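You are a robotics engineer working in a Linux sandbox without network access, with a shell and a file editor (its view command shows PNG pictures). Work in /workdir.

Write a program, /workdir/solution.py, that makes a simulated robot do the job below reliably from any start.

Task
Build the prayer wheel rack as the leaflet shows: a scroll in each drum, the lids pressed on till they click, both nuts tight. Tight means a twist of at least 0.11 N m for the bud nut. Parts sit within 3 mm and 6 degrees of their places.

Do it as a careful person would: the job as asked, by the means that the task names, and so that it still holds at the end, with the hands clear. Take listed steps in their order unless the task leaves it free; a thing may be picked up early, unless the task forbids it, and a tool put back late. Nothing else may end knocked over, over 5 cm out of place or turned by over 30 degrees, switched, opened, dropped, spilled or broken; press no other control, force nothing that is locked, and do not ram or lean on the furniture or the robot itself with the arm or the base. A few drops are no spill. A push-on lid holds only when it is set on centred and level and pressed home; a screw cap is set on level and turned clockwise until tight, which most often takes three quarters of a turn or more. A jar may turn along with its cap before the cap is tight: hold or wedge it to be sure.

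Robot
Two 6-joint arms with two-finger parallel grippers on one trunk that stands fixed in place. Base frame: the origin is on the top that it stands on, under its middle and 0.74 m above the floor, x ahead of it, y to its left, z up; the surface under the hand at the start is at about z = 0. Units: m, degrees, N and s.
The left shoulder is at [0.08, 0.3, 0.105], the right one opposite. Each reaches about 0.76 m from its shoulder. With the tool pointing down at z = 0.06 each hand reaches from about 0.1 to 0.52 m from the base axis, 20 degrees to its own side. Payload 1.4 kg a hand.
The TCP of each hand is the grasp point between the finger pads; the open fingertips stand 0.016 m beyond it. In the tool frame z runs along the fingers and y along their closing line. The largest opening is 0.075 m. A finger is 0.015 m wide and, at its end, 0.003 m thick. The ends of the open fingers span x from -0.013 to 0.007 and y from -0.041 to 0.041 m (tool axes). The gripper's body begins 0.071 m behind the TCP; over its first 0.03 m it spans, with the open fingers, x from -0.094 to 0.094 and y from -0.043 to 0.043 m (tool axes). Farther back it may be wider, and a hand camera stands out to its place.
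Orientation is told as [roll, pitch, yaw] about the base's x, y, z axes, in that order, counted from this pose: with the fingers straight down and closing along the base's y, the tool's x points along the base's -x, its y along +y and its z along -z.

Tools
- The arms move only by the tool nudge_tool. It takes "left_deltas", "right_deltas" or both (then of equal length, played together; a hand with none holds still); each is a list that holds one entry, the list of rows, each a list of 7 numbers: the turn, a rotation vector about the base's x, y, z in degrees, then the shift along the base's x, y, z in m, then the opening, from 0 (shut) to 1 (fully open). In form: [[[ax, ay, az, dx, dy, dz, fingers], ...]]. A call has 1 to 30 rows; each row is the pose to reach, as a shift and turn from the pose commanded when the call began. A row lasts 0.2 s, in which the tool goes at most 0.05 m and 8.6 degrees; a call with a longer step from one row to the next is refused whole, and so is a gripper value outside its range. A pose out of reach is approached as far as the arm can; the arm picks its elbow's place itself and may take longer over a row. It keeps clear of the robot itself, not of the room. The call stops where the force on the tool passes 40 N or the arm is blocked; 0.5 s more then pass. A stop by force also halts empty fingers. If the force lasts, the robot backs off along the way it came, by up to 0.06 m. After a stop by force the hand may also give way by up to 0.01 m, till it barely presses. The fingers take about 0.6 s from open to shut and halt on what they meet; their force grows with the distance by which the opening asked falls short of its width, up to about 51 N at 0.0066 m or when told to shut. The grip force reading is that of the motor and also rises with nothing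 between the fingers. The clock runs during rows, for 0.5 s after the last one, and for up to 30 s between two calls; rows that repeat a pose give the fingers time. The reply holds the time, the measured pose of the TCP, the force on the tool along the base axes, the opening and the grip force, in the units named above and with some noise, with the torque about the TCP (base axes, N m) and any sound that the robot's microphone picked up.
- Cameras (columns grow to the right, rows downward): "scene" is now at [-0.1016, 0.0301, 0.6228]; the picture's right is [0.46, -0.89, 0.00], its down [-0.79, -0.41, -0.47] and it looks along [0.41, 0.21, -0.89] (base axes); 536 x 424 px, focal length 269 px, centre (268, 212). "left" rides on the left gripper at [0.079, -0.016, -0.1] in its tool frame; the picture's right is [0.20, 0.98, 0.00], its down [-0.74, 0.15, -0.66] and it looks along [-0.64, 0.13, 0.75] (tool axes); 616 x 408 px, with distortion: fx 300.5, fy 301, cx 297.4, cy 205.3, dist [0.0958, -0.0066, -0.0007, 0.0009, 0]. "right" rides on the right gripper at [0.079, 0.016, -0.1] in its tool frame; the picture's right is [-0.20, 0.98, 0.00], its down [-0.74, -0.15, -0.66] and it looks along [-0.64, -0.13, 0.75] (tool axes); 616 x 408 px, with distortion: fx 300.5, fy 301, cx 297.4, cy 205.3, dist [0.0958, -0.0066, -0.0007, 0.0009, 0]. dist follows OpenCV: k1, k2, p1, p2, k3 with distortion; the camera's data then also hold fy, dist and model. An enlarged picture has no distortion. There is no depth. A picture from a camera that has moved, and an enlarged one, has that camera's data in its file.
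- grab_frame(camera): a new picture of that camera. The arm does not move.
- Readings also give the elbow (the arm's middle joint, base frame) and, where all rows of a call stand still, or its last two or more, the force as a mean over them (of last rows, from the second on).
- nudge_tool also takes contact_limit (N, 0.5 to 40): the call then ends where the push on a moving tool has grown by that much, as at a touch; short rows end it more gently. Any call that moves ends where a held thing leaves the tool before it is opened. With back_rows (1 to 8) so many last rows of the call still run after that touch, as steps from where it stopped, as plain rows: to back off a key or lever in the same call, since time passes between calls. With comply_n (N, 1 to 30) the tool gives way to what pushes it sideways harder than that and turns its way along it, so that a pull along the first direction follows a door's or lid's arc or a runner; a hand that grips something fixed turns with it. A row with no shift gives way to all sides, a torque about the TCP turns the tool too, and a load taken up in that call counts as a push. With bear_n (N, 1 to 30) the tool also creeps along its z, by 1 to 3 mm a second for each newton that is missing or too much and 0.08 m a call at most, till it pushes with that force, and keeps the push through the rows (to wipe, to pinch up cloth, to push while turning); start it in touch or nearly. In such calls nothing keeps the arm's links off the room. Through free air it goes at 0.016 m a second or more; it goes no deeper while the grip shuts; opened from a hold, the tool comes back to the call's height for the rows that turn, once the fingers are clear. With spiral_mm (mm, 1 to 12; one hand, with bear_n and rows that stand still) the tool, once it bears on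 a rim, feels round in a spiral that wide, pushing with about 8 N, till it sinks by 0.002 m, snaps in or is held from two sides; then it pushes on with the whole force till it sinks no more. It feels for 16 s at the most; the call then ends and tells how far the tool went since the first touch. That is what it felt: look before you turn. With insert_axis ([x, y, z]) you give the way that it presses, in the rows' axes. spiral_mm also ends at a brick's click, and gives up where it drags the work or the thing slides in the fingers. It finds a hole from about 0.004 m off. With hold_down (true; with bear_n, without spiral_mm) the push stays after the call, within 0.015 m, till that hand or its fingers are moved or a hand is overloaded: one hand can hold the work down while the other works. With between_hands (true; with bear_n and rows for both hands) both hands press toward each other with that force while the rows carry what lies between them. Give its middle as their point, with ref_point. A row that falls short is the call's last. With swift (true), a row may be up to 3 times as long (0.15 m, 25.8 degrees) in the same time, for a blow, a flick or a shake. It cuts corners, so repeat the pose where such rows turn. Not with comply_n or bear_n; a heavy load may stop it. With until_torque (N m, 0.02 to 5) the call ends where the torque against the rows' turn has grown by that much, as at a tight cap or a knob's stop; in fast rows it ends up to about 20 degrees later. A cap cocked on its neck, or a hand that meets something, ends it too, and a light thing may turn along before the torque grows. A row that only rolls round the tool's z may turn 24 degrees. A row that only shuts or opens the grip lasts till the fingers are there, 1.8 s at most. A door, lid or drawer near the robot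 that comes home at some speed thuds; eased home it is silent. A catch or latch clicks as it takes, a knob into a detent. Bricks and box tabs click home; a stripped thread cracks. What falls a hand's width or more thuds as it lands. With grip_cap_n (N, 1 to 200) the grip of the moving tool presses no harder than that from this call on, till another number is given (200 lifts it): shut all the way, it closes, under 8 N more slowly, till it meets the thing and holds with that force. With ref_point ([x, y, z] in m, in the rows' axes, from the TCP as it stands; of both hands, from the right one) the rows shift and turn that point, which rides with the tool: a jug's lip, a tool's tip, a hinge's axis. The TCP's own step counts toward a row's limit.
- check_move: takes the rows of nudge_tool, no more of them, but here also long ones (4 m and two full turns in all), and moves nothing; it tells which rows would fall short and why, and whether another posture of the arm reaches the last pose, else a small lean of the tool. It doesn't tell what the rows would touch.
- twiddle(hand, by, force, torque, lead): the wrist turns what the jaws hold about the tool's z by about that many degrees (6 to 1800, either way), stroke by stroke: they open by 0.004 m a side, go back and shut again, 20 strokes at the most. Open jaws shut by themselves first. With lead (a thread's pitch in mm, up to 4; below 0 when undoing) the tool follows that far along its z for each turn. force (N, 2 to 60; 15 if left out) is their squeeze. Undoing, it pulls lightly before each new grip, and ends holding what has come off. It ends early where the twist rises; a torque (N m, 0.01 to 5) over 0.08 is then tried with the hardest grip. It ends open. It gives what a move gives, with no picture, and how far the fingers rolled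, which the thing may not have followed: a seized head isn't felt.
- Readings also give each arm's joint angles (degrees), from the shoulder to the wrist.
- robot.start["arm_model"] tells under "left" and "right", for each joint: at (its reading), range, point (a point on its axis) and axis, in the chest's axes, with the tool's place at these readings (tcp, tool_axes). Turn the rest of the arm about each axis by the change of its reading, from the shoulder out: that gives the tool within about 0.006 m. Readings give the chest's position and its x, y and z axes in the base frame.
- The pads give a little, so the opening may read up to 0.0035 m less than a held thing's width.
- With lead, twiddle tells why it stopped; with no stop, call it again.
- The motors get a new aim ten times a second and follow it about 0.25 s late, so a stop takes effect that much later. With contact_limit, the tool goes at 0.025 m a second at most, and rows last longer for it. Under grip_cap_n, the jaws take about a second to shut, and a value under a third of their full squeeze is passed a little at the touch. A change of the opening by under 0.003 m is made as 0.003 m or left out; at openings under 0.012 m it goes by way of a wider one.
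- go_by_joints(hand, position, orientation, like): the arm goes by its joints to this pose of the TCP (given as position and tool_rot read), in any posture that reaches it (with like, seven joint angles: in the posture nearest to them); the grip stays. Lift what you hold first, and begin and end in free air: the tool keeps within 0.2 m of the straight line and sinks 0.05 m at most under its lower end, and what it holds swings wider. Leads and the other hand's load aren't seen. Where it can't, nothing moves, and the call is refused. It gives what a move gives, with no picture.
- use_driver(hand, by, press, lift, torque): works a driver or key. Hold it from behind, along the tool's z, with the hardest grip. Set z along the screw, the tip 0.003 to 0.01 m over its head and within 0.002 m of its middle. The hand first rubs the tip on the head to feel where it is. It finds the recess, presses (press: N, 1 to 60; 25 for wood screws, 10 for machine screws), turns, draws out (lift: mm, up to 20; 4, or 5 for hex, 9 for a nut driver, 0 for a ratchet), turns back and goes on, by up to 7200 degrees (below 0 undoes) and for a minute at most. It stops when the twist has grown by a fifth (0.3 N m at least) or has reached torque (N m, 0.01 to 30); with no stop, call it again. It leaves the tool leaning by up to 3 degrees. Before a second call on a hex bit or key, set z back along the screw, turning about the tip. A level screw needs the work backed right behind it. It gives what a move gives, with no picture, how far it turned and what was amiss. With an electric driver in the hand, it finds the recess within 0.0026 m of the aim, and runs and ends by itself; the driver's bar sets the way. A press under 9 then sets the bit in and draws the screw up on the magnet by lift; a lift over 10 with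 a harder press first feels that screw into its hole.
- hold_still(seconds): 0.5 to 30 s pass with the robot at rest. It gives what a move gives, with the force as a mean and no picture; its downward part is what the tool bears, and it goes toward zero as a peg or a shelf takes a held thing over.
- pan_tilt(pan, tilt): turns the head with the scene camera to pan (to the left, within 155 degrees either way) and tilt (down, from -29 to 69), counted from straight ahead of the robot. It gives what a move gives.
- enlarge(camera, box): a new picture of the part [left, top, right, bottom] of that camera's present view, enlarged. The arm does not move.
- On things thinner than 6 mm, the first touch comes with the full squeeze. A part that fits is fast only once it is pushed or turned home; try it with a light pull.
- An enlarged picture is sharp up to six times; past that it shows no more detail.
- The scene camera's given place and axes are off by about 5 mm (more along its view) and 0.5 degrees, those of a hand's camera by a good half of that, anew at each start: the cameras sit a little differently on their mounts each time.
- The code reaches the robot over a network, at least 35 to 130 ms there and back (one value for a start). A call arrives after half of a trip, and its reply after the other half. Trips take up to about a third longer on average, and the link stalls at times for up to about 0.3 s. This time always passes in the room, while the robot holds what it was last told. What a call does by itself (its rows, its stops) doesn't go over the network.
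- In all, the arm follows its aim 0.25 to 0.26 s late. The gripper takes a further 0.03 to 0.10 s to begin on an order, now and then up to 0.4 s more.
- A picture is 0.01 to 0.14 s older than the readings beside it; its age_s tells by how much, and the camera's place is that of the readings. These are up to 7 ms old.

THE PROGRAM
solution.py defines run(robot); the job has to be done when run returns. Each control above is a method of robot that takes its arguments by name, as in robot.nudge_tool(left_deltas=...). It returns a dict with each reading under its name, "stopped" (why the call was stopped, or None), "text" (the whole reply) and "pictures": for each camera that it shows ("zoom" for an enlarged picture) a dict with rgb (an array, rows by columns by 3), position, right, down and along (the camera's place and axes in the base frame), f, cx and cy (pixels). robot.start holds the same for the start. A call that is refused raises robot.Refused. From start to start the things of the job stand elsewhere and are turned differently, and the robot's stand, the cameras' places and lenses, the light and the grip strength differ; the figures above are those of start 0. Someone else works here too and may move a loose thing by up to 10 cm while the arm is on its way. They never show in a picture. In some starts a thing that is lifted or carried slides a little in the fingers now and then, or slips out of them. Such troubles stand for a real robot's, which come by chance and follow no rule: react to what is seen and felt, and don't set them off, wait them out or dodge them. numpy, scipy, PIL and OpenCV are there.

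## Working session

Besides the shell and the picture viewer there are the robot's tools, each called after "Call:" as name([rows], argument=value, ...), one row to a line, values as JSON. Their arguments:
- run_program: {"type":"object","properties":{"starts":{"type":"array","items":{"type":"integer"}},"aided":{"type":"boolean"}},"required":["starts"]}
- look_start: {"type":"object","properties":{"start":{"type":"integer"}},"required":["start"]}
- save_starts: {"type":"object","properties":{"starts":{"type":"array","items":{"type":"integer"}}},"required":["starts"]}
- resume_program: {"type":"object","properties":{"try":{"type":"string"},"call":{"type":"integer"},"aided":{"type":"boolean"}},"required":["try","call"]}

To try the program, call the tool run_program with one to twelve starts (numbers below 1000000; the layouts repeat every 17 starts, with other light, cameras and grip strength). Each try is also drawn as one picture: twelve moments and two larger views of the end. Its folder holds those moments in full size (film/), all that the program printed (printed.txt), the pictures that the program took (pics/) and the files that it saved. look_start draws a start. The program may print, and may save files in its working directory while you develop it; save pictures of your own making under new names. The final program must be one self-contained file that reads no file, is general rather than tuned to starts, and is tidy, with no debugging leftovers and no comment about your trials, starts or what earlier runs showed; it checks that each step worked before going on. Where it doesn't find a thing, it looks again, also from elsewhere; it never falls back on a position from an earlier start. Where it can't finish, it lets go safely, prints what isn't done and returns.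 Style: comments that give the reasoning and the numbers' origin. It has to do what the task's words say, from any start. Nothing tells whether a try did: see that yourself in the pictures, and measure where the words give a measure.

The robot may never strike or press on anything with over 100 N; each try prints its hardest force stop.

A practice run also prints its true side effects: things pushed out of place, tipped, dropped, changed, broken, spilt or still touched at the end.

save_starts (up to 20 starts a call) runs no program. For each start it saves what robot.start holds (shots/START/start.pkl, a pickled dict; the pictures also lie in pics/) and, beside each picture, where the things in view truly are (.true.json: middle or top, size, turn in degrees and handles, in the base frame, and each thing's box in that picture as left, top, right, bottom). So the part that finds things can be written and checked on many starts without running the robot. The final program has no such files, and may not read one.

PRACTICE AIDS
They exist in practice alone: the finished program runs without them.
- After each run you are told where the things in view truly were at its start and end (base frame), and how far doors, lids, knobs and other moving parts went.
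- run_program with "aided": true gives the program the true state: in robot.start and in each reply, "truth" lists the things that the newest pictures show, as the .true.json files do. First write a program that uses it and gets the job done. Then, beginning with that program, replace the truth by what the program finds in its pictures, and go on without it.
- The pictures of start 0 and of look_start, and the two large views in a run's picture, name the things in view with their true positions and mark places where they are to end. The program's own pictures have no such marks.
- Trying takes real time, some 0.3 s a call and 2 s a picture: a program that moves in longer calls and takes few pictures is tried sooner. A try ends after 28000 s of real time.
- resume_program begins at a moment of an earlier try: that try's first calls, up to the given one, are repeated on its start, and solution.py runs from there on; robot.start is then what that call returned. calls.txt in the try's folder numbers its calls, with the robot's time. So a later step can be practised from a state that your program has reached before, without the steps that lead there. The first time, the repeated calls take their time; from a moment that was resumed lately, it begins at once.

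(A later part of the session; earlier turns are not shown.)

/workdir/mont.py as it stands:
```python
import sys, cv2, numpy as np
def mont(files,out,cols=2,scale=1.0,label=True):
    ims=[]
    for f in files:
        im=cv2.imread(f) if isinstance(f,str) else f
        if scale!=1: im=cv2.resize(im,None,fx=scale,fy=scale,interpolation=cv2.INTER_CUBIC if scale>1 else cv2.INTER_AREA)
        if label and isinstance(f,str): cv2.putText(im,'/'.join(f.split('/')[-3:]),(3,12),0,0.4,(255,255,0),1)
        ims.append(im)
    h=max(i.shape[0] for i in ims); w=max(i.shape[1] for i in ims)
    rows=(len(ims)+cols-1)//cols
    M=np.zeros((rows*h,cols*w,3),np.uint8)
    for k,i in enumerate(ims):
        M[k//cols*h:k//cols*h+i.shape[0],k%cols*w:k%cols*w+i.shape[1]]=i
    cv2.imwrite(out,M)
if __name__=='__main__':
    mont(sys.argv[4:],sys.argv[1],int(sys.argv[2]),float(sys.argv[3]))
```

```bash
cd /workdir; cat runs/004_start1/printed.txt | cut -c1-260
```

```text
/workdir/runs/004_start1 ['.link', 'solution.py', 'printed.txt', 'pics'] 2
[0, 0, 0, 0, 0, 0, 1] 1 {} -> 0.8 [0.3982, 0.2929, 0.1178] [-0.8, 0.6, 0.4] [-0.8, 0.4, -0.2] [0.7, 25.2, 0.0, 75.4, 79.9, 89.1, 1.1] None [] 0.46
clock: 0.8
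left_position: [0.3982, 0.2929, 0.1178]
left_tool_rot: [-0.8, 0.6, 0.4]
left_ft_force: [-0.8, 0.4, -0.2]
left_mean force: [0.06, -0.29, -0.23]
left_torque: [-0.01, -0.02, 0.0]
left_gripper_width: 0.0751
left_gripper_force: 0.0
left_joint angles: [0.7, 25.2, 0.0, 75.4, 79.9, 89.1, 1.1]
left_elbow: [0.1931, 0.298, 0.3442]
right_position: [0.3988, -0.2937, 0.127]
right_tool_rot: [0.8, 1.2, -0.5]
right_ft_force: [-1.2, -0.3, 0.4]
right_mean force: [0.17, -0.3, -0.27]
right_torque: [0.01, -0.01, 0.06]
right_gripper_width: 0.0751
right_gripper_force: 0.1
right_joint angles: [0.6, 26.3, 0.0, 71.9, 83.0, 89.2, 1.1]
right_elbow: [0.197, -0.2992, 0.3421]
left joints allow a turn about the tool's z of: [120.0, -120.0]
chest position: [-0.0, -0.0001, 0.1049]
chest axes: [[1.0, 0.0, 0.0], [0.0, 1.0, 0.0], [0.0, 0.0, 1.0]]
head pan, tilt: [10.5, 59.5]
dict_keys(['stopped', 'text', 'clock', 'left_position', 'left_tool_rot', 'left_ft_force', 'left_mean force', 'left_torque', 'left_gripper_width', 'left_gripper_force', 'left_joint angles', 'left_elbow', 'right_position', 'right_tool_rot', 'right_ft_force', 'ri
[0, 0, 0, -0.09, 0, 0.03, 1] 3 {} -> 2.1 [0.3136, 0.2931, 0.1477] [-0.9, -0.1, 0.4] [3.8, 0.4, 0.9] [0.8, 5.6, 0.0, 93.6, 80.7, 89.1, 1.2] None [] 0.74
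clock: 2.1
left_position: [0.3136, 0.2931, 0.1477]
left_tool_rot: [-0.9, -0.1, 0.4]
left_ft_force: [3.8, 0.4, 0.9]
left_torque: [-0.04, -0.04, 0.01]
left_gripper_width: 0.0751
left_gripper_force: 0.1
left_joint angles: [0.8, 5.6, 0.0, 93.6, 80.7, 89.1, 1.2]
left_elbow: [0.1061, 0.2992, 0.368]
right_position: [0.3987, -0.2937, 0.127]
right_tool_rot: [0.8, 1.2, -0.5]
right_ft_force: [0.0, 0.8, -0.5]
right_torque: [0.01, 0.0, -0.01]
right_gripper_width: 0.0751
right_gripper_force: 0.1
right_joint angles: [0.6, 26.3, 0.0, 71.9, 83.0, 89.2, 1.1]
right_elbow: [0.197, -0.2992, 0.3421]
left joints allow a turn about the tool's z of: [120.0, -120.0]
chest position: [-0.0, -0.0001, 0.1049]
chest axes: [[1.0, 0.0, 0.0], [0.0, 1.0, 0.0], [0.0, 0.0, 1.0]]
head pan, tilt: [10.5, 59.5]
[0, 0, 0, 0, 0, 0, 1] 3 {} -> 3.4 [0.3124, 0.2928, 0.1467] [-0.9, 0.2, 0.3] [3.4, 0.3, 1.4] [0.9, 5.6, 0.0, 93.8, 80.8, 89.1, 1.2] None [] 0.61
clock: 3.4
left_position: [0.3124, 0.2928, 0.1467]
left_tool_rot: [-0.9, 0.2, 0.3]
left_ft_force: [3.4, 0.3, 1.4]
left_mean force: [3.63, 0.07, 2.27]
left_torque: [0.0, 0.0, -0.01]
left_gripper_width: 0.0751
left_gripper_force: 0.1
left_joint angles: [0.9, 5.6, 0.0, 93.8, 80.8, 89.1, 1.2]
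left_elbow: [0.1061, 0.2992, 0.368]
right_position: [0.3988, -0.2937, 0.127]
right_tool_rot: [0.8, 1.2, -0.5]
right_ft_force: [-0.6, -0.1, 0.5]
right_mean force: [-0.04, 0.2, 0.05]
right_torque: [0.01, 0.0, 0.02]
right_gripper_width: 0.0751
right_gripper_force: 0.1
right_joint angles: [0.6, 26.3, 0.0, 71.9, 83.0, 89.2, 1.1]
right_elbow: [0.197, -0.2992, 0.3421]
left joints allow a turn about the tool's z of: [120.0, -120.0]
chest position: [-0.0, -0.0001, 0.1049]
chest axes: [[1.0, 0.0, 0.0], [0.0, 1.0, 0.0], [0.0, 0.0, 1.0]]
head pan, tilt: [10.5, 59.5]
[0, 0, 0, 0.001, 0, 0, 1] 2 {} -> 4.4 [0.3123, 0.2931, 0.1467] [-0.9, 0.2, 0.3] [1.9, 0.2, 0.7] [0.8, 5.6, 0.0, 93.8, 80.8, 89.1, 1.1] None [] 0.53
[0, 0, 0, 0.001, 0, 0, 1] 2 {} -> 5.4 [0.3124, 0.2928, 0.1467] [-0.9, 0.2, 0.3] [0.8, 0.2, 0.0] [0.9, 5.6, 0.0, 93.8, 80.8, 89.1, 1.2] None [] 0.53
[0, 0, 0, 0.001, 0, 0, 1] 2 {} -> 6.5 [0.3124, 0.2928, 0.1466] [-0.9, 0.2, 0.3] [0.0, 0.5, -0.4] [0.9, 5.6, 0.0, 93.8, 80.8, 89.1, 1.2] None [] 0.61
[0, 0, 0, 0.001, 0, 0, 1] 2 {} -> 7.5 [0.3124, 0.2931, 0.1466] [-0.9, 0.2, 0.3] [-0.6, 0.6, -0.8] [0.8, 5.7, 0.0, 93.8, 80.8, 89.1, 1.1] None [] 0.44
[0, 0, 0, 0.001, 0, 0, 1] 2 {} -> 8.5 [0.3124, 0.2931, 0.1466] [-0.9, 0.3, 0.4] [-1.4, -0.6, -1.9] [0.8, 5.7, 0.0, 93.8, 80.8, 89.1, 1.1] None [] 0.44
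[0, 0, 0, 0.001, 0, 0, 1] 2 {} -> 9.6 [0.3124, 0.2932, 0.1466] [-0.9, 0.3, 0.4] [-3.3, -0.4, -2.9] [0.8, 5.7, 0.0, 93.8, 80.8, 89.1, 1.1] None [] 0.43
[0, 0, 0, -0.001, 0, 0, 1] 2 {} -> 10.6 [0.3124, 0.2932, 0.1466] [-0.9, 0.3, 0.4] [-2.2, 0.0, -0.9] [0.8, 5.7, 0.0, 93.8, 80.8, 89.1, 1.1] None [] 0.43
[0, 0, 0, -0.001, 0, 0, 1] 2 {} -> 11.6 [0.3124, 0.2931, 0.1466] [-0.9, 0.2, 0.3] [-1.9, 0.1, -0.4] [0.8, 5.7, 0.0, 93.8, 80.8, 89.1, 1.1] None [] 0.57
[0, 0, 0, -0.001, 0, 0, 1] 2 {} -> 12.7 [0.3124, 0.2931, 0.1466] [-0.9, 0.2, 0.3] [-1.1, 0.7, 0.2] [0.8, 5.7, 0.0, 93.8, 80.8, 89.1, 1.1] None [] 0.44
[0, 0, 0, -0.001, 0, 0, 1] 2 {} -> 13.7 [0.3124, 0.2932, 0.1467] [-0.9, 0.2, 0.4] [1.1, 0.4, 0.3] [0.8, 5.6, 0.0, 93.8, 80.8, 89.1, 1.1] None [] 0.44
[0, 0, 0, -0.001, 0, 0, 1] 2 {} -> 14.7 [0.3124, 0.2932, 0.1467] [-0.9, 0.2, 0.4] [1.3, -0.2, 0.1] [0.8, 5.6, 0.0, 93.8, 80.8, 89.1, 1.1] None [] 0.43
[0, 0, 0, -0.001, 0, 0, 1] 2 {} -> 15.8 [0.3124, 0.2933, 0.1467] [-0.9, 0.2, 0.4] [2.7, 0.0, 1.2] [0.8, 5.6, 0.0, 93.8, 80.8, 89.1, 1.1] None [] 0.47
[0, 0, 0, -0.001, 0, 0, 1] 2 {} -> 16.8 [0.3123, 0.2932, 0.1467] [-0.9, 0.2, 0.4] [2.6, 0.0, 0.0] [0.8, 5.6, 0.0, 93.8, 80.8, 89.1, 1.1] None [] 0.53
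[0, 0, 0, -0.001, 0, 0, 1] 2 {} -> 17.8 [0.3123, 0.2931, 0.1467] [-0.9, 0.2, 0.3] [3.7, -0.8, 2.1] [0.8, 5.6, 0.0, 93.8, 80.8, 89.1, 1.2] None [] 0.45
[0, 0, 0, 0, 0.001, 0, 1] 2 {} -> 18.9 [0.3123, 0.2935, 0.1468] [-0.9, 0.2, 0.4] [4.7, -1.0, 0.6] [0.7, 5.6, 0.0, 93.8, 80.8, 89.1, 1.1] None [] 0.5
[0, 0, 0, 0, 0.001, 0, 1] 2 {} -> 19.9 [0.3123, 0.2937, 0.1469] [-0.9, 0.2, 0.5] [3.4, -0.3, 2.4] [0.7, 5.6, 0.0, 93.8, 80.8, 89.1, 1.1] None [] 0.52
[0, 0, 0, 0, 0.001, 0, 1] 2 {} -> 20.9 [0.3122, 0.294, 0.1468] [-0.8, 0.2, 0.5] [4.9, 0.1, 2.0] [0.6, 5.6, 0.0, 93.8, 80.8, 89.1, 1.1] None [] 0.52
[0, 0, 0, 0, 0.001, 0, 1] 2 {} -> 22.0 [0.3122, 0.2944, 0.1467] [-0.8, 0.3, 0.6] [4.1, -0.3, 1.8] [0.5, 5.6, 0.0, 93.9, 80.8, 89.2, 1.1] None [] 0.62
[0, 0, 0, 0, 0.001, 0, 1] 2 {} -> 23.0 [0.3115, 0.2957, 0.1461] [-0.8, 0.4, 0.9] [3.3, -0.5, 0.9] [0.2, 5.6, 0.0, 94.0, 80.8, 89.2, 1.1] None [] 0.51
[0, 0, 0, 0, 0.001, 0, 1] 2 {} -> 24.0 [0.3115, 0.2965, 0.1462] [-0.8, 0.4, 0.9] [2.9, -0.7, 1.6] [0.1, 5.6, 0.0, 94.0, 80.8, 89.2, 1.0] None [] 0.52
[0, 0, 0, 0, -0.001, 0, 1] 2 {} -> 25.1 [0.3115, 0.2964, 0.1462] [-0.8, 0.4, 0.9] [4.0, -1.5, 0.4] [0.1, 5.6, 0.0, 94.0, 80.8, 89.2, 1.0] None [] 0.5
[0, 0, 0, 0, -0.001, 0, 1] 2 {} -> 26.1 [0.3115, 0.2963, 0.1462] [-0.8, 0.4, 0.8] [3.5, -0.7, 1.0] [0.1, 5.6, 0.0, 94.0, 80.8, 89.2, 1.0] None [] 0.52
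[0, 0, 0, 0, -0.001, 0, 1] 2 {} -> 27.1 [0.3116, 0.2957, 0.1461] [-0.8, 0.4, 0.8] [4.0, 0.2, 1.2] [0.2, 5.6, 0.0, 94.0, 80.8, 89.1, 1.0] None [] 0.75
[0, 0, 0, 0, -0.001, 0, 1] 2 {} -> 28.2 [0.3116, 0.2954, 0.1461] [-0.8, 0.4, 0.7] [4.8, 0.5, 0.9] [0.3, 5.6, 0.0, 94.0, 80.8, 89.1, 1.0] None [] 0.58
[0, 0, 0, 0, -0.001, 0, 1] 2 {} -> 29.2 [0.3114, 0.2949, 0.1463] [-0.9, 0.4, 0.6] [3.6, 0.6, 2.3] [0.4, 5.6, 0.0, 94.0, 80.8, 89.1, 1.0] None [] 0.55
[0, 0, 0, 0, -0.001, 0, 1] 2 {} -> 30.2 [0.3114, 0.2947, 0.1463] [-0.9, 0.4, 0.6] [3.3, 0.7, 1.4] [0.5, 5.6, 0.0, 94.0, 80.8, 89.1, 1.1] None [] 0.55
[0, 0, 0, 0, -0.001, 0, 1] 2 {} -> 31.3 [0.3117, 0.2934, 0.1463] [-0.9, 0.4, 0.4] [2.9, 0.3, 1.7] [0.7, 5.6, 0.0, 94.0, 80.8, 89.1, 1.1] None [] 0.53
[0, 0, 0, 0, -0.001, 0, 1] 2 {} -> 32.3 [0.3117, 0.2934, 0.1463] [-0.9, 0.4, 0.4] [3.8, 1.5, 0.7] [0.7, 5.6, 0.0, 94.0, 80.8, 89.1, 1.1] None [] 0.62
[0, 0, 0, 0, 0, 0.001, 1] 2 {} -> 33.3 [0.3115, 0.2934, 0.1463] [-0.9, 0.5, 0.4] [3.4, 1.1, -0.2] [0.7, 5.6, 0.0, 94.0, 80.8, 89.1, 1.1] None [] 0.57
[0, 0, 0, 0, 0, 0.001, 1] 2 {} -> 34.4 [0.3115, 0.2934, 0.1463] [-0.9, 0.5, 0.4] [2.6, 1.3, 1.0] [0.7, 5.6, 0.0, 94.0, 80.8, 89.1, 1.1] None [] 0.57
[0, 0, 0, 0, 0, 0.001, 1] 2 {} -> 35.4 [0.3108, 0.2937, 0.1461] [-0.9, 0.6, 0.4] [2.2, 0.8, -0.2] [0.7, 5.6, 0.0, 94.0, 81.0, 89.1, 1.1] None [] 0.57
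[0, 0, 0, 0, 0, 0.001, 1] 2 {} -> 36.4 [0.3098, 0.2929, 0.1466] [-0.9, 0.8, 0.2] [1.5, 1.0, -0.6] [0.9, 5.6, 0.0, 94.0, 81.2, 89.1, 1.1] None [] 0.57
[0, 0, 0, 0, 0, 0.001, 1] 2 {} -> 37.5 [0.3085, 0.293, 0.1468] [-0.9, 1.1, 0.2] [1.1, 0.4, -1.2] [0.9, 5.6, 0.0, 94.0, 81.5, 89.1, 1.1] None [] 0.69
[0, 0, 0, 0, 0, 0.001, 1] 2 {} -> 38.5 [0.3074, 0.2931, 0.1469] [-0.8, 1.4, 0.2] [-0.3, 0.6, -2.2] [0.9, 5.6, 0.0, 94.0, 81.8, 89.1, 1.1] None [] 0.54
[0, 0, 0, 0, 0, -0.001, 1] 2 {} -> 39.5 [0.3074, 0.293, 0.1469] [-0.8, 1.4, 0.2] [1.2, 0.8, 0.3] [0.9, 5.6, 0.0, 94.0, 81.8, 89.1, 1.1] None [] 0.53
[0, 0, 0, 0, 0, -0.001, 1] 2 {} -> 40.6 [0.3076, 0.2928, 0.1468] [-0.8, 1.4, 0.2] [1.3, 0.4, -0.3] [0.9, 5.6, 0.0, 94.0, 81.7, 89.1, 1.1] None [] 0.51
[0, 0, 0, 0, 0, -0.001, 1] 2 {} -> 41.6 [0.3077, 0.2929, 0.1468] [-0.8, 1.3, 0.2] [1.4, 1.1, 0.3] [0.9, 5.6, 0.0, 94.0, 81.7, 89.1, 1.1] None [] 0.47
[0, 0, 0, 0, 0, -0.001, 1] 2 {} -> 42.6 [0.3079, 0.2928, 0.1467] [-0.9, 1.3, 0.2] [2.9, 1.2, 0.1] [0.9, 5.6, 0.0, 94.0, 81.7, 89.1, 1.1] None [] 0.61
[0, 0, 0, 0, 0, -0.001, 1] 2 {} -> 43.7 [0.3082, 0.2931, 0.1468] [-0.8, 1.2, 0.2] [3.3, 0.2, 1.7] [0.9, 5.6, 0.0, 94.0, 81.6, 89.1, 1.1] None [] 0.53
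[0, 0, 0, 0, 0, -0.001, 1] 2 {} -> 44.7 [0.3083, 0.2931, 0.1468] [-0.8, 1.2, 0.2] [3.1, 1.5, 1.6] [0.9, 5.6, 0.0, 94.0, 81.6, 89.1, 1.1] None [] 0.53
[0, 0, 0, 0, 0, -0.001, 1] 2 {} -> 45.7 [0.3084, 0.2931, 0.1467] [-0.8, 1.2, 0.2] [4.5, 0.5, 3.0] [0.9, 5.6, 0.0, 94.0, 81.5, 89.1, 1.1] None [] 0.52
[0, 0, 0, 0, 0, -0.001, 1] 2 {} -> 46.8 [0.3063, 0.2931, 0.1449] [-0.8, 1.7, 0.2] [4.4, 1.1, 2.2] [0.9, 5.6, 0.0, 94.5, 81.5, 89.1, 1.1] None [] 0.54
left hand would fall short: row 1, 2 (row 1: joint 4 at its end (1 is at the shoulder); short by 0.061 m and 0.0 degrees; no clear posture reaches the last pose from here; it does with the tool turned by [0.0, -30.0, 0.0] degrees about the base axes)
taken
dict_keys(['stopped', 'text', 'taken', 'pictures'])
clock: 48.6
left_position: [0.3063, 0.2931, 0.1449]
left_tool_rot: [-0.8, 1.7, 0.2]
left_ft_force: [4.2, 0.2, 1.4]
left_mean force: [4.47, 0.4, 2.33]
left_torque: [-0.03, 0.04, -0.06]
left_gripper_width: 0.0751
left_gripper_force: 0.1
left_joint angles: [0.9, 5.6, 0.0, 94.5, 81.5, 89.1, 1.1]
left_elbow: [0.106, 0.299, 0.368]
right_position: [0.3988, -0.2937, 0.127]
right_tool_rot: [0.8, 1.2, -0.5]
right_ft_force: [-0.4, 0.5, 1.0]
right_mean force: [-0.03, 0.05, 0.13]
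right_torque: [0.02, -0.02, 0.01]
right_gripper_width: 0.0751
right_gripper_force: 0.1
right_joint angles: [0.6, 26.3, 0.0, 71.9, 83.0, 89.2, 1.1]
right_elbow: [0.197, -0.2992, 0.3421]
chest position: [-0.0, -0.0001, 0.1049]
chest axes: [[1.0, 0.0, 0.0], [0.0, 1.0, 0.0], [0.0, 0.0, 1.0]]
head pan, tilt: [10.5, 59.5]
clock: 49.9
left_position: [0.3063, 0.2931, 0.1449]
left_tool_rot: [-0.8, 1.7, 0.2]
left_ft_force: [3.4, 0.8, 2.7]
left_torque: [0.01, 0.03, -0.04]
left_gripper_width: 0.0751
left_gripper_force: 0.2
left_joint angles: [0.9, 5.6, 0.0, 94.5, 81.5, 89.1, 1.1]
left_elbow: [0.106, 0.299, 0.368]
right_position: [0.3988, -0.2937, 0.127]
right_tool_rot: [0.8, 1.2, -0.5]
right_ft_force: [0.5, 0.8, -0.3]
right_torque: [-0.01, 0.01, -0.03]
right_gripper_width: 0.0751
right_gripper_force: 0.1
right_joint angles: [0.6, 26.3, 0.0, 71.9, 83.0, 89.2, 1.1]
right_elbow: [0.197, -0.2992, 0.3421]
chest position: [-0.0, -0.0001, 0.1049]
chest axes: [[1.0, 0.0, 0.0], [0.0, 1.0, 0.0], [0.0, 0.0, 1.0]]
head pan, tilt: [0.0, 68.7] []
clock: 51.0
left_position: [0.2924, 0.2957, 0.1544]
left_tool_rot: [-0.9, -18.2, 0.6]
left_ft_force: [1.4, -1.1, 2.5]
left_torque: [-0.09, 0.12, 0.03]
left_gripper_width: 0.0751
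left_gripper_force: 0.0
left_joint angles: [0.5, -15.5, 0.0, 110.9, 66.4, 89.5, 1.0]
left_elbow: [0.009, 0.2999, 0.359]
right_position: [0.3988, -0.2937, 0.127]
right_tool_rot: [0.8, 1.2, -0.5]
right_ft_force: [0.4, 0.3, 0.0]
right_torque: [-0.01, 0.0, -0.03]
right_gripper_width: 0.0751
right_gripper_force: 0.0
right_joint angles: [0.6, 26.3, 0.0, 71.9, 83.0, 89.2, 1.1]
right_elbow: [0.197, -0.2992, 0.3421]
chest position: [-0.0, -0.0001, 0.1049]
chest axes: [[1.0, 0.0, 0.0], [0.0, 1.0, 0.0], [0.0, 0.0, 1.0]]
head pan, tilt: [0.0, 68.7]
```

```bash
mkdir -p /workdir/dev; cd /workdir; cat > dev/kin.py <<'EOF'
import numpy as np
from scipy.spatial.transform import Rotation as Rot
R0=np.diag([-1.,1,-1])
def Rx(a): a=np.radians(a); c,s=np.cos(a),np.sin(a); return np.array([[1,0,0],[0,c,-s],[0,s,c]])
def Ry(a): a=np.radians(a); c,s=np.cos(a),np.sin(a); return np.array([[c,0,s],[0,1,0],[-s,0,c]])
def Rz(a): a=np.radians(a); c,s=np.cos(a),np.sin(a); return np.array([[c,-s,0],[s,c,0],[0,0,1]])
def rpy2R(r): return Rz(r[2])@Ry(r[1])@Rx(r[0])@R0
def R2rpy(R): return Rot.from_matrix(R@R0).as_euler('xyz',degrees=True)
L1,L2,BEND,L3,L4,OFF,SH,SZ=0.264,0.25224,13.76,0.074,0.1662,0.044,0.02,0.105
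SIDE={'left':1,'right':-1}
def canon(h,j):
    s=SIDE[h]; return np.array([-s*j[0],j[1],j[3],j[4],s*(j[5]-90),s*j[6]])
def uncanon(h,a):
    s=SIDE[h]; return [float(x) for x in (-s*a[0],a[1],0,a[2],a[3],s*a[4]+90,s*a[5])]
def fk(h,a,pts=False):
    B=np.array([0.06,0.3*SIDE[h],SZ]); A=Rz(a[0]); up=np.array([0,0,1.])
    S=B+A@[SH,0,0]; E=S+A@Ry(a[1])@up*L1; W=E+A@Ry(a[1]+a[2]-BEND)@up*L2
    M=A@Ry(a[1]+a[2]+a[3]-180); C=W-M@up*L3
    R=M@Rx(a[4])@Rz(a[5])@R0
    p=C+R@[OFF,0,L4]
    return (p,R,S,E,W,C) if pts else (p,R)
def ik(h,p,R):
    B=np.array([0.06,0.3*SIDE[h],SZ]); C=np.asarray(p)-R@[OFF,0,L4]-B
    a0=np.degrees(np.arctan2(C[1],C[0])); A=Rz(a0); M=A.T@R@R0
    a4=np.degrees(np.arcsin(-M[1,2])); ph=np.degrees(np.arctan2(M[0,2],M[2,2])); a5=np.degrees(np.arctan2(M[1,0],M[1,1]))
    w=A.T@C+Ry(ph)[:,2]*L3-[SH,0,0]; d=np.hypot(w[0],w[2])
    c=(d*d-L1*L1-L2*L2)/(2*L1*L2)
    if abs(c)>1: return None
    e=np.arccos(c); a1=np.degrees(np.arctan2(w[0],w[2])-np.arctan2(L2*np.sin(e),L1+L2*np.cos(e))); a2=np.degrees(e)+BEND
    return np.array([a0,a1,a2,ph+180-a1-a2,a4,a5])
def ok(a,m=2): return a is not None and abs(a[0])<148-m and -88+m<a[1]<118-m and a[2]<175-m and abs(a[3])<88-m and abs(a[4])<88-m and abs(a[5])<118-m
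class Arm:
    def __init__(s,robot,h):
        s.robot,s.h=robot,h; s.r=robot.start; s.p,s.R=s.pose(); s.g=1.0
    def pose(s): return np.array(s.r[s.h+'_position']),rpy2R(s.r[s.h+'_tool_rot'])
    def q(s): return ik(s.h,*s.pose())
    def qc(s): return ik(s.h,s.p,s.R)
    def rows(s,poses,**k):
        for i in range(0,len(poses),30):
            ch=poses[i:i+30]
            rows=[[float(x) for x in (*Rot.from_matrix(R@s.R.T).as_rotvec(degrees=True),*(p-s.p),s.g)] for p,R in ch]
            s.r=s.robot.nudge_tool(**{s.h+'_deltas':[rows]},**k)
            s.p,s.R=ch[-1]
            if s.r['stopped']:
                print('STOP',s.r['stopped']); s.p,s.R=s.pose(); break
        return s.r
    def line(s,p,R=None,step=0.04,hold=0,**k):
        R=s.R if R is None else R; p=np.array(p,float)
        rv=Rot.from_matrix(R@s.R.T).as_rotvec(); n=int(max(np.linalg.norm(p-s.p)/step,np.degrees(np.linalg.norm(rv))/8))+1
        return s.rows([(s.p+(p-s.p)*t,Rot.from_rotvec(rv*t).as_matrix()@s.R) for t in list(np.arange(1,n+1)/n)+[1]*hold],**k)
    def joint(s,a,hold=0,n=1,**k):
        a0=s.qc()
        while True:
            P=[fk(s.h,a0+(a-a0)*t) for t in np.arange(n+1)/n]
            if all(np.linalg.norm(u[0]-v[0])<0.045 and Rot.from_matrix(u[1]@v[1].T).magnitude()<np.radians(8.3) for u,v in zip(P,P[1:])): break
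            n+=1
        return s.rows(P[1:]+[P[-1]]*hold,**k)
    def grip(s,g,**k):
        s.g=g; return s.rows([(s.p,s.R)],**k)
    def absolute(s,p,R):
        s.r=s.robot.go_by_joints(hand=s.h,position=[float(x) for x in p],orientation=[float(x) for x in R2rpy(R)]); s.p,s.R=np.array(p,float),R; return s.r
def toolR(az,tilt): return Rz(az)@Ry(-tilt)@R0
def azim(h,p): return np.degrees(np.arctan2(p[1]-0.3*SIDE[h],p[0]-0.06))
EOF
python3 - <<'EOF'
import sys; sys.path.insert(0,'dev')
from kin import *
import pickle
for s in range(0,17,4):
    d=pickle.load(open(f'shots/{s}/start.pkl','rb'))
    for h in SIDE:
        m=d['arm_model'][h]; a=canon(h,m['at']); p,R=fk(h,a)
        print(s,h,np.round((p-np.array(m['tcp'])-[0,0,.105])*1000,2), np.round(R2rpy(R)-R2rpy(np.array(m['tool_axes']).T),2), np.round(ik(h,p,R)-a,3).max())
        c=d['pictures'][h]; pp=np.array(d[h+'_position']); 
        if s==0: print('   cam',R.T@(c['position']-pp), np.round(R.T@np.array([c['right'],c['down'],c['along']]).T,4).T)
EOF
cat > solution.py <<'EOF'
import sys; sys.path.insert(0,'/workdir/dev')
from kin import *
import pickle
def run(robot):
    A=Arm(robot,'left'); B=Arm(robot,'right')
    A.line([0.3,0.3,0.19],toolR(0,20))
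    # gripper portraits
    robot.pan_tilt(pan=0,tilt=45)
    def portrait(p):
        c=robot.grab_frame(camera='scene')['pictures']['scene']
        d=np.array(p)-c['position']; u=c['cx']+c['f']*(d@c['right'])/(d@c['along']); v=c['cy']+c['f']*(d@c['down'])/(d@c['along'])
        robot.enlarge(camera='scene',box=[int(u-63),int(v-50),int(u+63),int(v+50)])
    for yaw in (-45,-100,20):
        p=np.array([0.25,0.1,0.2]); a=ik('left',p,Rz(-45)@Ry(-25)@Rz(yaw+45)@R0); print(a)
        A.joint(a); portrait(p-A.R[:,2]*0.06)
    for p,t in (([0.276,0.07,0.17],20),([0.25,0.10,0.19],20),([0.276,0.145,0.15],10),([0.276,-0.005,0.15],30)):
        a=ik('left',p,toolR(azim('left',p),t)); print(a)
        A.joint(a,hold=2); r=robot.grab_frame(camera='left'); 
        robot.enlarge(camera='left',box=[200,40,420,230])
EOF
```

```text
0 left [ 0.02 -0.02  0.02] [-0.  0.  0.] 0.0
   cam [ 0.07818113 -0.01534483 -0.10047242] [[ 2.023e-01  9.793e-01 -1.000e-04]
 [-7.390e-01  1.526e-01 -6.561e-01]
 [-6.426e-01  1.328e-01  7.546e-01]]
0 right [ 0.04 -0.02 -0.01] [ 0.    0.   -0.01] -0.0
   cam [ 0.0784476   0.01655121 -0.10034048] [[-2.034e-01  9.791e-01  2.000e-04]
 [-7.386e-01 -1.533e-01 -6.565e-01]
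 [-6.427e-01 -1.337e-01  7.543e-01]]
4 left [ 0.01 -0.03  0.  ] [-0.    0.01  0.  ] 0.0
4 right [ 0.06 -0.05  0.1 ] [ 0.   -0.01 -0.  ] -0.0
8 left [-0.05 -0.06  0.07] [-0.   -0.   -0.01] 0.0
8 right [-0.02  0.01  0.04] [ 0. -0. -0.] 0.0
12 left [-0.04 -0.01  0.11] [ 0.   -0.    0.01] 0.0
12 right [-0.02 -0.02  0.05] [-0. -0.  0.] 0.0
16 left [-0.01  0.06  0.02] [ 0.   -0.01  0.  ] -0.0
16 right [ 0.05 -0.02  0.05] [-0.01 -0.01 -0.  ] 0.0
```

Call:
run_program(starts=[1])

```text
start 1: the program ran to its end; ended at 20 s after 23 calls; force stops 0; side effects: none; picture: runs/005_start1/film.png
truly, at the start (base frame, m): wheel stand middle [0.276, 0.07, 0.066], turned -90.0 degrees; wheel drum middle [0.201, 0.335, 0.024], turned -49.0 degrees; paper scroll middle [0.401, 0.543, 0.019], turned 147.0 degrees; bearing bush middle [0.118, 0.113, 0.005], turned 10.0 degrees; wheel drum middle [0.11, 0.483, 0.024], turned 135.0 degrees; paper scroll middle [0.273, -0.276, 0.019], turned 119.0 degrees; bearing bush middle [0.126, -0.015, 0.005], turned -129.0 degrees; wheel drum middle [0.198, -0.161, 0.024], turned 4.0 degrees; paper scroll middle [0.202, -0.349, 0.019], turned 65.0 degrees; top rail middle [0.195, 0.059, 0.008], turned -89.0 degrees; drum lid middle [0.375, 0.128, 0.013], turned -180.0 degrees; drum lid middle [0.334, -0.166, 0.013], turned -34.0 degrees; drum lid middle [0.517, -0.254, 0.013], turned -170.0 degrees; bud nut middle [0.408, 0.439, 0.014], turned -23.0 degrees; bud nut middle [0.403, -0.193, 0.014], turned -98.0 degrees; lid middle [0.545, -0.53, 0.104], turned -90.0 degrees
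truly, at the end (base frame, m): wheel stand middle [0.276, 0.07, 0.066], turned -90.0 degrees; bearing bush middle [0.35, 0.047, 0.005], turned -91.0 degrees; wheel drum middle [0.201, 0.335, 0.024], turned -49.0 degrees; bearing bush middle [0.118, 0.113, 0.005], turned 10.0 degrees; wheel drum middle [0.11, 0.483, 0.024], turned 135.0 degrees; paper scroll middle [0.273, -0.276, 0.019], turned 119.0 degrees; bearing bush middle [0.126, -0.015, 0.005], turned -129.0 degrees; wheel drum middle [0.198, -0.161, 0.024], turned 4.0 degrees; paper scroll middle [0.202, -0.349, 0.019], turned 65.0 degrees; top rail middle [0.195, 0.059, 0.008], turned -89.0 degrees; drum lid middle [0.375, 0.128, 0.013], turned -180.0 degrees; drum lid middle [0.334, -0.166, 0.013], turned -34.0 degrees; drum lid middle [0.517, -0.254, 0.013], turned -170.0 degrees; bud nut middle [0.403, -0.193, 0.014], turned -98.0 degrees; lid middle [0.635, -0.43, 0.104], turned -90.0 degrees; lid middle [0.545, -0.53, 0.104], turned -90.0 degrees
[-46.65042267 -10.38934713  97.65324472  67.74520707   0.69741953
   1.4958648 ]
[-55.68937334 -13.49465428 101.88466139  66.9919877    4.49597604
 -45.2921277 ]
[-36.60820844 -15.29686013 103.8803597   66.65191485  -3.53610243
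  57.38476002]
[-4.67979319e+01  1.29597071e+00  9.29182007e+01  6.57858286e+01
 -1.01756022e-15 -4.80462324e-15]
[-4.64688007e+01 -6.32716462e+00  9.55366511e+01  7.07905135e+01
 -7.29862852e-16  1.15737311e-17]
[-3.56629416e+01 -7.58833631e-01  9.87818329e+01  7.19770007e+01
  7.38154624e-17  1.46893219e-15]
[-5.46939991e+01  4.29658172e+00  9.67909072e+01  4.89125111e+01
 -6.94582515e-16 -3.03356356e-15]
```

```bash
cd /workdir; P=runs/005_start1/pics; ls $P | grep png | tr '\n' ' '; python3 mont.py /tmp/m.png 3 1 $(ls $P/*zoom.png | head -3);  python3 mont.py /tmp/m2.png 2 1 $(ls $P/*.png | tail -8)
```

```text
000_left.png 000_right.png 000_scene.png 004_scene.png 005_zoom.png 007_scene.png 008_zoom.png 010_scene.png 011_zoom.png 013_left.png 014_zoom.png 016_left.png 017_zoom.png 020_left.png 021_zoom.png 023_left.png 024_zoom.png 
```

View /tmp/m.png

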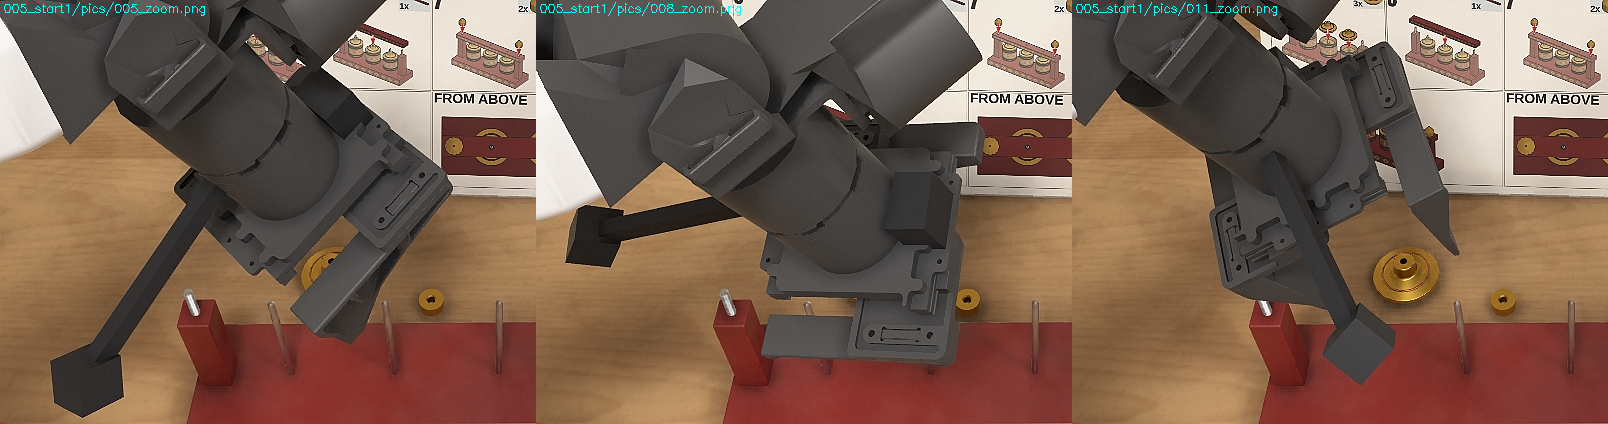

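View /tmp/m2.png

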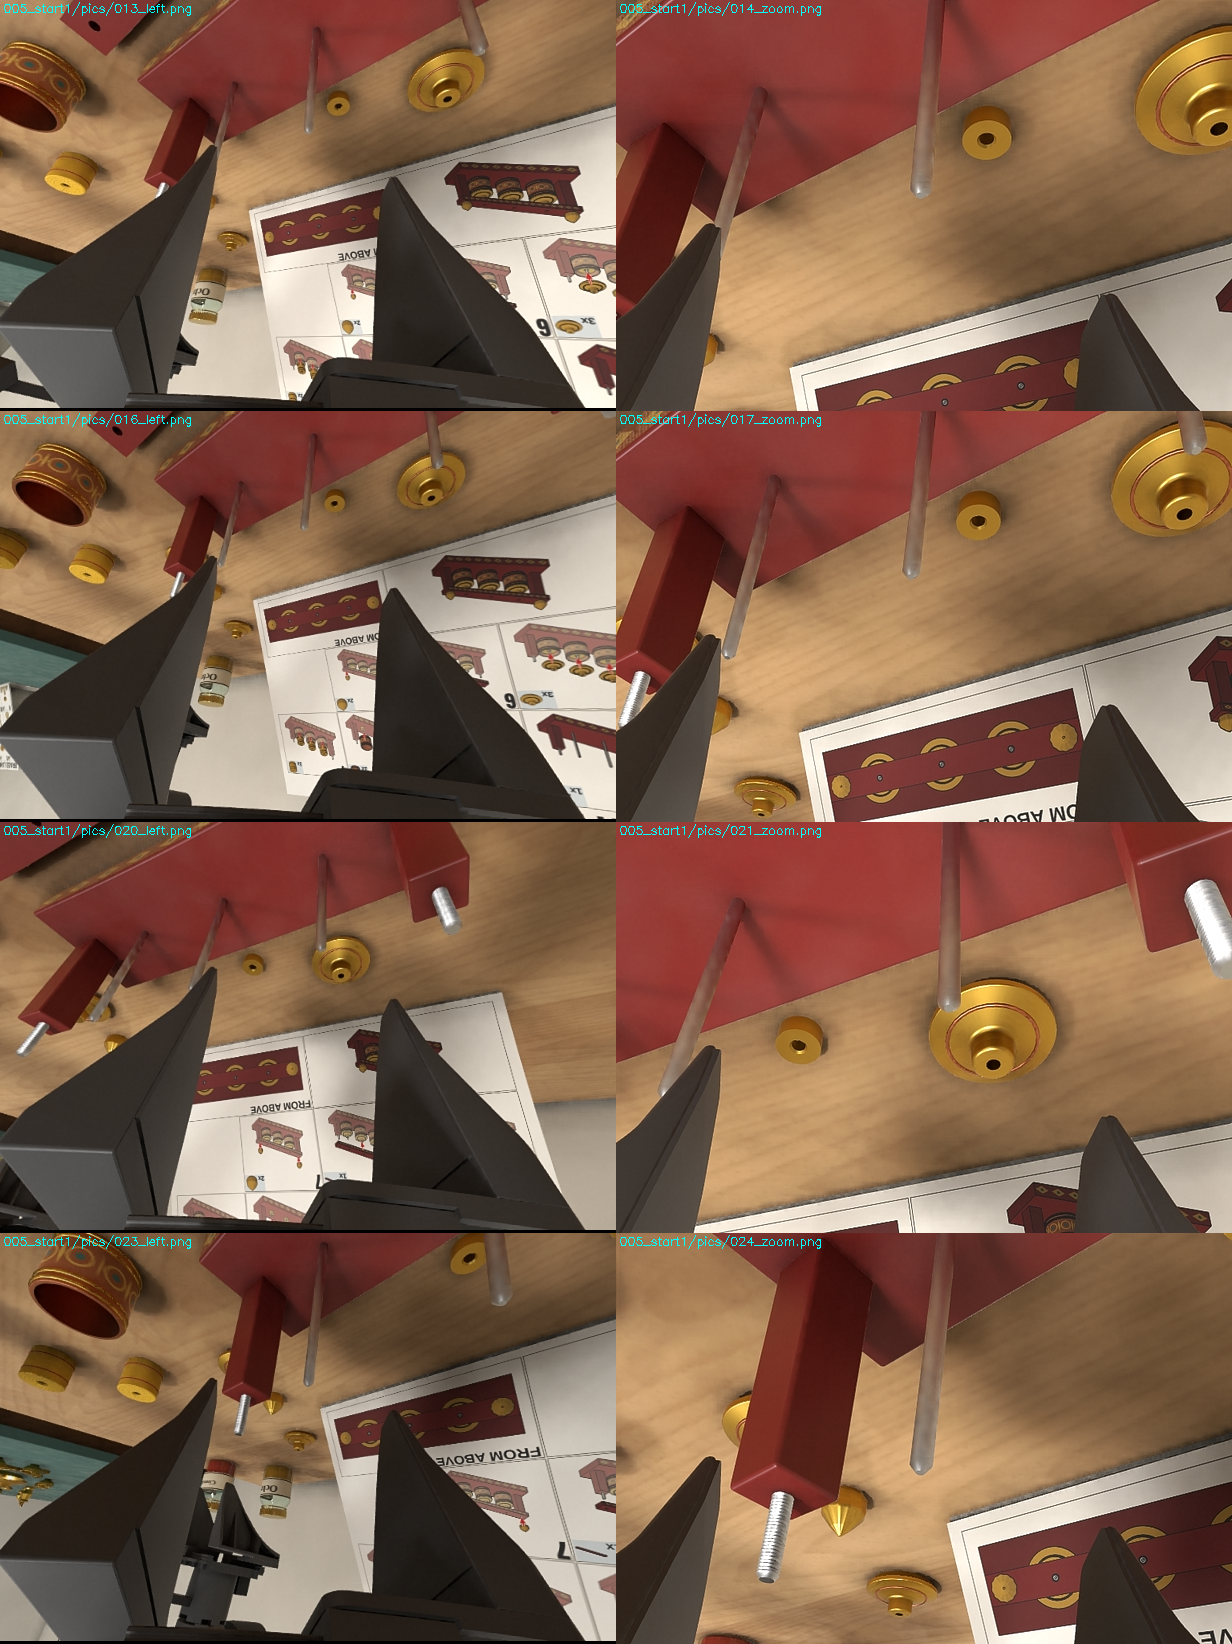

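```bash
cd /workdir; cat > solution.py <<'EOF'
import sys; sys.path.insert(0,'/workdir/dev')
from kin import *
import pickle, time
def run(robot):
    A=Arm(robot,'left'); B=Arm(robot,'right'); LOG=[]
    out=open('log.txt','w')
    def P(*a): print(*a,file=out,flush=True)
    def zoom(cam,c,p,half):
        d=np.array(p)-c['position']; u=c['cx']+c['f']*(d@c['right'])/(d@c['along']); v=c['cy']+c['f']*(d@c['down'])/(d@c['along'])
        return robot.enlarge(camera=cam,box=[int(u-1.5*half),int(v-half),int(u+1.5*half),int(v+half)])
    def snap(cam,tag,p=None,half=40):
        t=time.time(); r=robot.grab_frame(camera=cam); LOG.append((tag,A.r,r)); P('t',round(time.time()-t,2))
        if p is not None: LOG.append((tag+'_z',A.r,zoom(cam,r['pictures'][cam],p,half)))
        return r
    A.line([0.3,0.3,0.19],toolR(0,20)); B.line([0.3,-0.3,0.2],toolR(0,20))
    B.joint(ik('right',[0.20,-0.08,0.29],toolR(57,50)))
    for name,xy,zt,g in (('drum lid',(0.375,0.128),0.014,0.5),('bud nut',(0.408,0.439),0.003,0.7),('wheel drum',(0.201,0.335),0.02,1),('paper scroll',(0.401,0.543),0.02,1),('bearing bush',(0.118,0.113),0.0,0.6)):
        az=azim('left',xy); R=toolR(az,15 if name!='bearing bush' else 10)
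        A.g=g
        A.joint(ik('left',[*xy,0.17],toolR(az,25)))
        A.line([*xy,0.07],R,hold=1); snap('left',name+'_above',[*xy,0.015],50)
        if name=='bearing bush':
            A.line([*xy,0.04],R); r=A.line([*xy,0.0],R,step=0.004,contact_limit=3); P(r['text'][:400])
            r=A.line(A.p,R,hold=2); P(r['left_position'],r['left_mean force'])
        else: A.line([*xy,zt+0.016],R,step=0.02,hold=1)
        snap('left',name+'_at')
        p0=A.p.copy()
        r=A.grip(0,grip_cap_n=15); P(name,r['left_position'],r['left_gripper_width'],r['left_gripper_force'],r['stopped'])
        A.line([*xy,0.17],R@Ry(0) if 0 else toolR(az,25)); q=A.qc()
        A.joint(ik('left',[0.33,0.12,0.23],toolR(-34,30)),hold=1)
        r=snap('left',name+'_held',A.p+A.R[:,2]*0.012,60); P(A.r['left_position'],A.r['left_tool_rot'],A.r['left_gripper_width'],[t for t in r['truth'] if t['centre'][2]>0.15])
        snap('right',name+'_side',A.p+A.R[:,2]*0.01,40)
        a=A.qc(); a[3]-=15; a[4]=-45; a[5]=-30
        A.joint(a,hold=1); snap('right',name+'_under',A.p+A.R[:,2]*0.01,40)
        A.joint(q); A.line(p0+[0,0,0.002],R,step=0.02); A.grip(g); A.line([*xy,0.17],toolR(az,25))
    pickle.dump(LOG,open('log.pkl','wb'))
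EOF
```

```text
(no output)
```

Call:
run_program(starts=[1], aided=true)

```text
start 1: the program crashed; ended at 77 s after 67 calls; force stops 0; side effects: none; picture: runs/006_start1/film.png
truly, at the start (base frame, m): wheel stand middle [0.276, 0.07, 0.066], turned -90.0 degrees; wheel drum middle [0.201, 0.335, 0.024], turned -49.0 degrees; paper scroll middle [0.401, 0.543, 0.019], turned 147.0 degrees; bearing bush middle [0.118, 0.113, 0.005], turned 10.0 degrees; wheel drum middle [0.11, 0.483, 0.024], turned 135.0 degrees; paper scroll middle [0.273, -0.276, 0.019], turned 119.0 degrees; bearing bush middle [0.126, -0.015, 0.005], turned -129.0 degrees; wheel drum middle [0.198, -0.161, 0.024], turned 4.0 degrees; paper scroll middle [0.202, -0.349, 0.019], turned 65.0 degrees; top rail middle [0.195, 0.059, 0.008], turned -89.0 degrees; drum lid middle [0.375, 0.128, 0.013], turned -180.0 degrees; drum lid middle [0.334, -0.166, 0.013], turned -34.0 degrees; drum lid middle [0.517, -0.254, 0.013], turned -170.0 degrees; bud nut middle [0.408, 0.439, 0.014], turned -23.0 degrees; bud nut middle [0.403, -0.193, 0.014], turned -98.0 degrees; lid middle [0.545, -0.53, 0.104], turned -90.0 degrees
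truly, at the end (base frame, m): wheel stand middle [0.276, 0.07, 0.066], turned -90.0 degrees; wheel drum middle [0.201, 0.335, 0.024], turned -49.0 degrees; paper scroll middle [0.401, 0.543, 0.019], turned 147.0 degrees; bearing bush middle [0.118, 0.113, 0.005], turned 10.0 degrees; wheel drum middle [0.11, 0.483, 0.024], turned 135.0 degrees; paper scroll middle [0.273, -0.276, 0.019], turned 119.0 degrees; bearing bush middle [0.126, -0.015, 0.005], turned -129.0 degrees; wheel drum middle [0.198, -0.161, 0.024], turned 4.0 degrees; paper scroll middle [0.202, -0.349, 0.019], turned 65.0 degrees; top rail middle [0.195, 0.059, 0.008], turned -89.0 degrees; drum lid middle [0.371, 0.126, 0.013], turned -177.0 degrees; bud nut middle [0.409, 0.434, 0.014], turned -23.0 degrees; bud nut middle [0.403, -0.193, 0.014], turned -98.0 degrees; lid middle [0.585, 0.61, 0.065], turned -90.0 degrees; beeswax tin middle [0.585, 0.61, 0.035], turned -90.0 degrees; leaflet middle [0.559, 0.048, 0.133], turned -92.0 degrees
Traceback (most recent call last):
  File "solution.py", line 21, in run
    A.line([*xy,0.07],R,hold=1); snap('left',name+'_above',[*xy,0.015],50)
                                 ~~~~^^^^^^^^^^^^^^^^^^^^^^^^^^^^^^^^^^^^^
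  File "solution.py", line 13, in snap
    if p is not None: LOG.append((tag+'_z',A.r,zoom(cam,r['pictures'][cam],p,half)))
                                               ~~~~^^^^^^^^^^^^^^^^^^^^^^^^^^^^^^^
  File "solution.py", line 10, in zoom
    return robot.enlarge(camera=cam,box=[int(u-1.5*half),int(v-half),int(u+1.5*half),int(v+half)])
           ~~~~~~~~~~~~~^^^^^^^^^^^^^^^^^^^^^^^^^^^^^^^^^^^^^^^^^^^^^^^^^^^^^^^^^^^^^^^^^^^^^^^^^^
Refused: -27 is not a number from 0 to 408
```

```bash
cd /workdir; R=$(ls -d runs/* | tail -1); grep -v '^t ' $R/log.txt | cut -c1-300; grep '^t ' $R/log.txt | tr '\n' ' '; python3 - <<EOF
import pickle, cv2
from mont import mont
L=pickle.load(open('$R/log.pkl','rb'))
def im(t):
    p=list(t[2]['pictures'].values())[0]; i=cv2.cvtColor(p['rgb'],cv2.COLOR_RGB2BGR); cv2.putText(i,t[0],(3,14),0,0.5,(255,255,0),1); return i
mont([im(t) for t in L if t[0].endswith(('side_z','under_z','held_z'))],'/tmp/m.png',3,0.85)
EOF
```

```text
drum lid [0.3763, 0.1251, 0.0388] 0.0167 14.3 None
[0.3312, 0.1181, 0.2247] [-0.7, -29.7, -33.1] 0.0167 [{'name': 'drum lid', 'centre': [0.331, 0.117, 0.198], 'size': [0.054, 0.051, 0.026], 'yaw': -180.0, 'tilt': 14, 'foot_top_z': [0.176, 0.219]}]
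bud nut [0.4086, 0.4411, 0.0276] 0.0254 16.6 None
[0.332, 0.1162, 0.2234] [-0.3, -29.2, -34.7] 0.0254 [{'name': 'bud nut', 'centre': [0.331, 0.116, 0.208], 'size': [0.026, 0.026, 0.027], 'yaw': -80.0, 'tilt': 13, 'foot_top_z': [0.19, 0.225]}]
wheel drum [0.2002, 0.3341, 0.1112] 0.0 0.1 None
[0.3246, 0.1232, 0.298] [-0.4, -32.3, -34.5] 0.0 []
t 0.64 t 0.49 t 0.64 t 0.61 t 0.55 t 0.54 t 0.45 t 0.54 t 0.47 t 0.62 t 0.72 t 0.44 t 0.49 t 0.45 t 0.58 t 0.57 Traceback (most recent call last):
  File "<stdin>", line 3, in <module>
FileNotFoundError: [Errno 2] No such file or directory: 'runs/006_start1/log.pkl'
```

View /tmp/m.png

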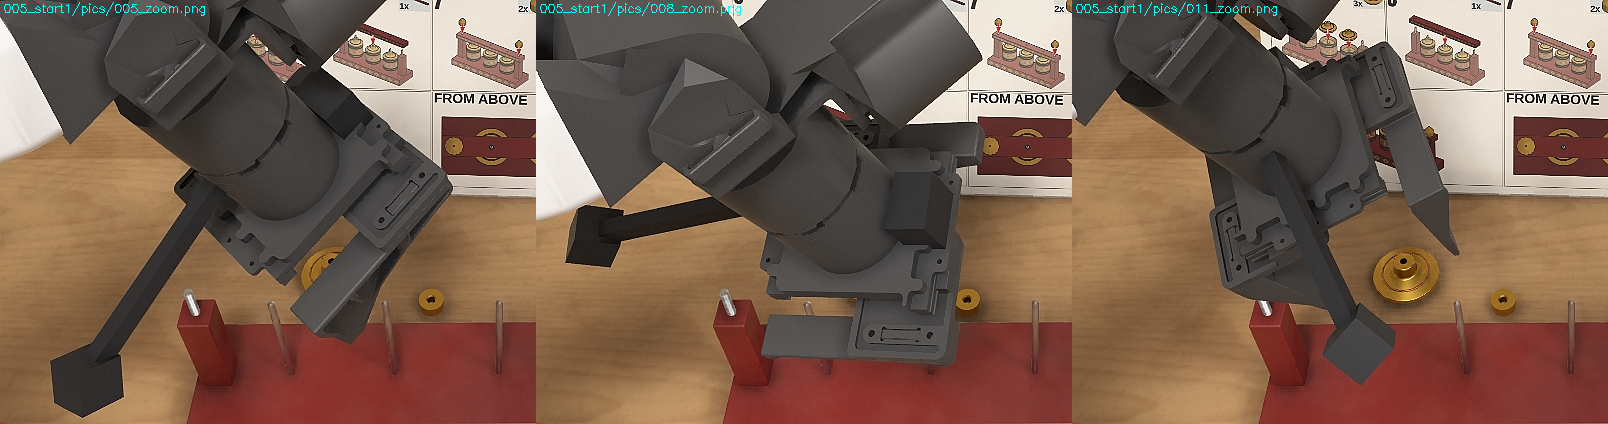

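```bash
cd /workdir; P=runs/006_start1/pics; ls $P | grep png | tr '\n' ' '; Z=($(ls $P/*zoom.png)); python3 mont.py /tmp/m.png 3 0.85 ${Z[1]} ${Z[2]} ${Z[3]} ${Z[5]} ${Z[6]} ${Z[7]}
```

```text
000_left.png 000_right.png 000_scene.png 007_left.png 008_zoom.png 010_left.png 015_left.png 017_zoom.png 018_right.png 019_zoom.png 021_right.png 022_zoom.png 031_left.png 032_zoom.png 034_left.png 039_left.png 040_zoom.png 041_right.png 042_zoom.png 045_right.png 046_zoom.png 055_left.png 056_zoom.png 058_left.png 063_left.png 064_zoom.png 065_right.png 066_zoom.png 069_right.png 070_zoom.png 079_left.png 
```

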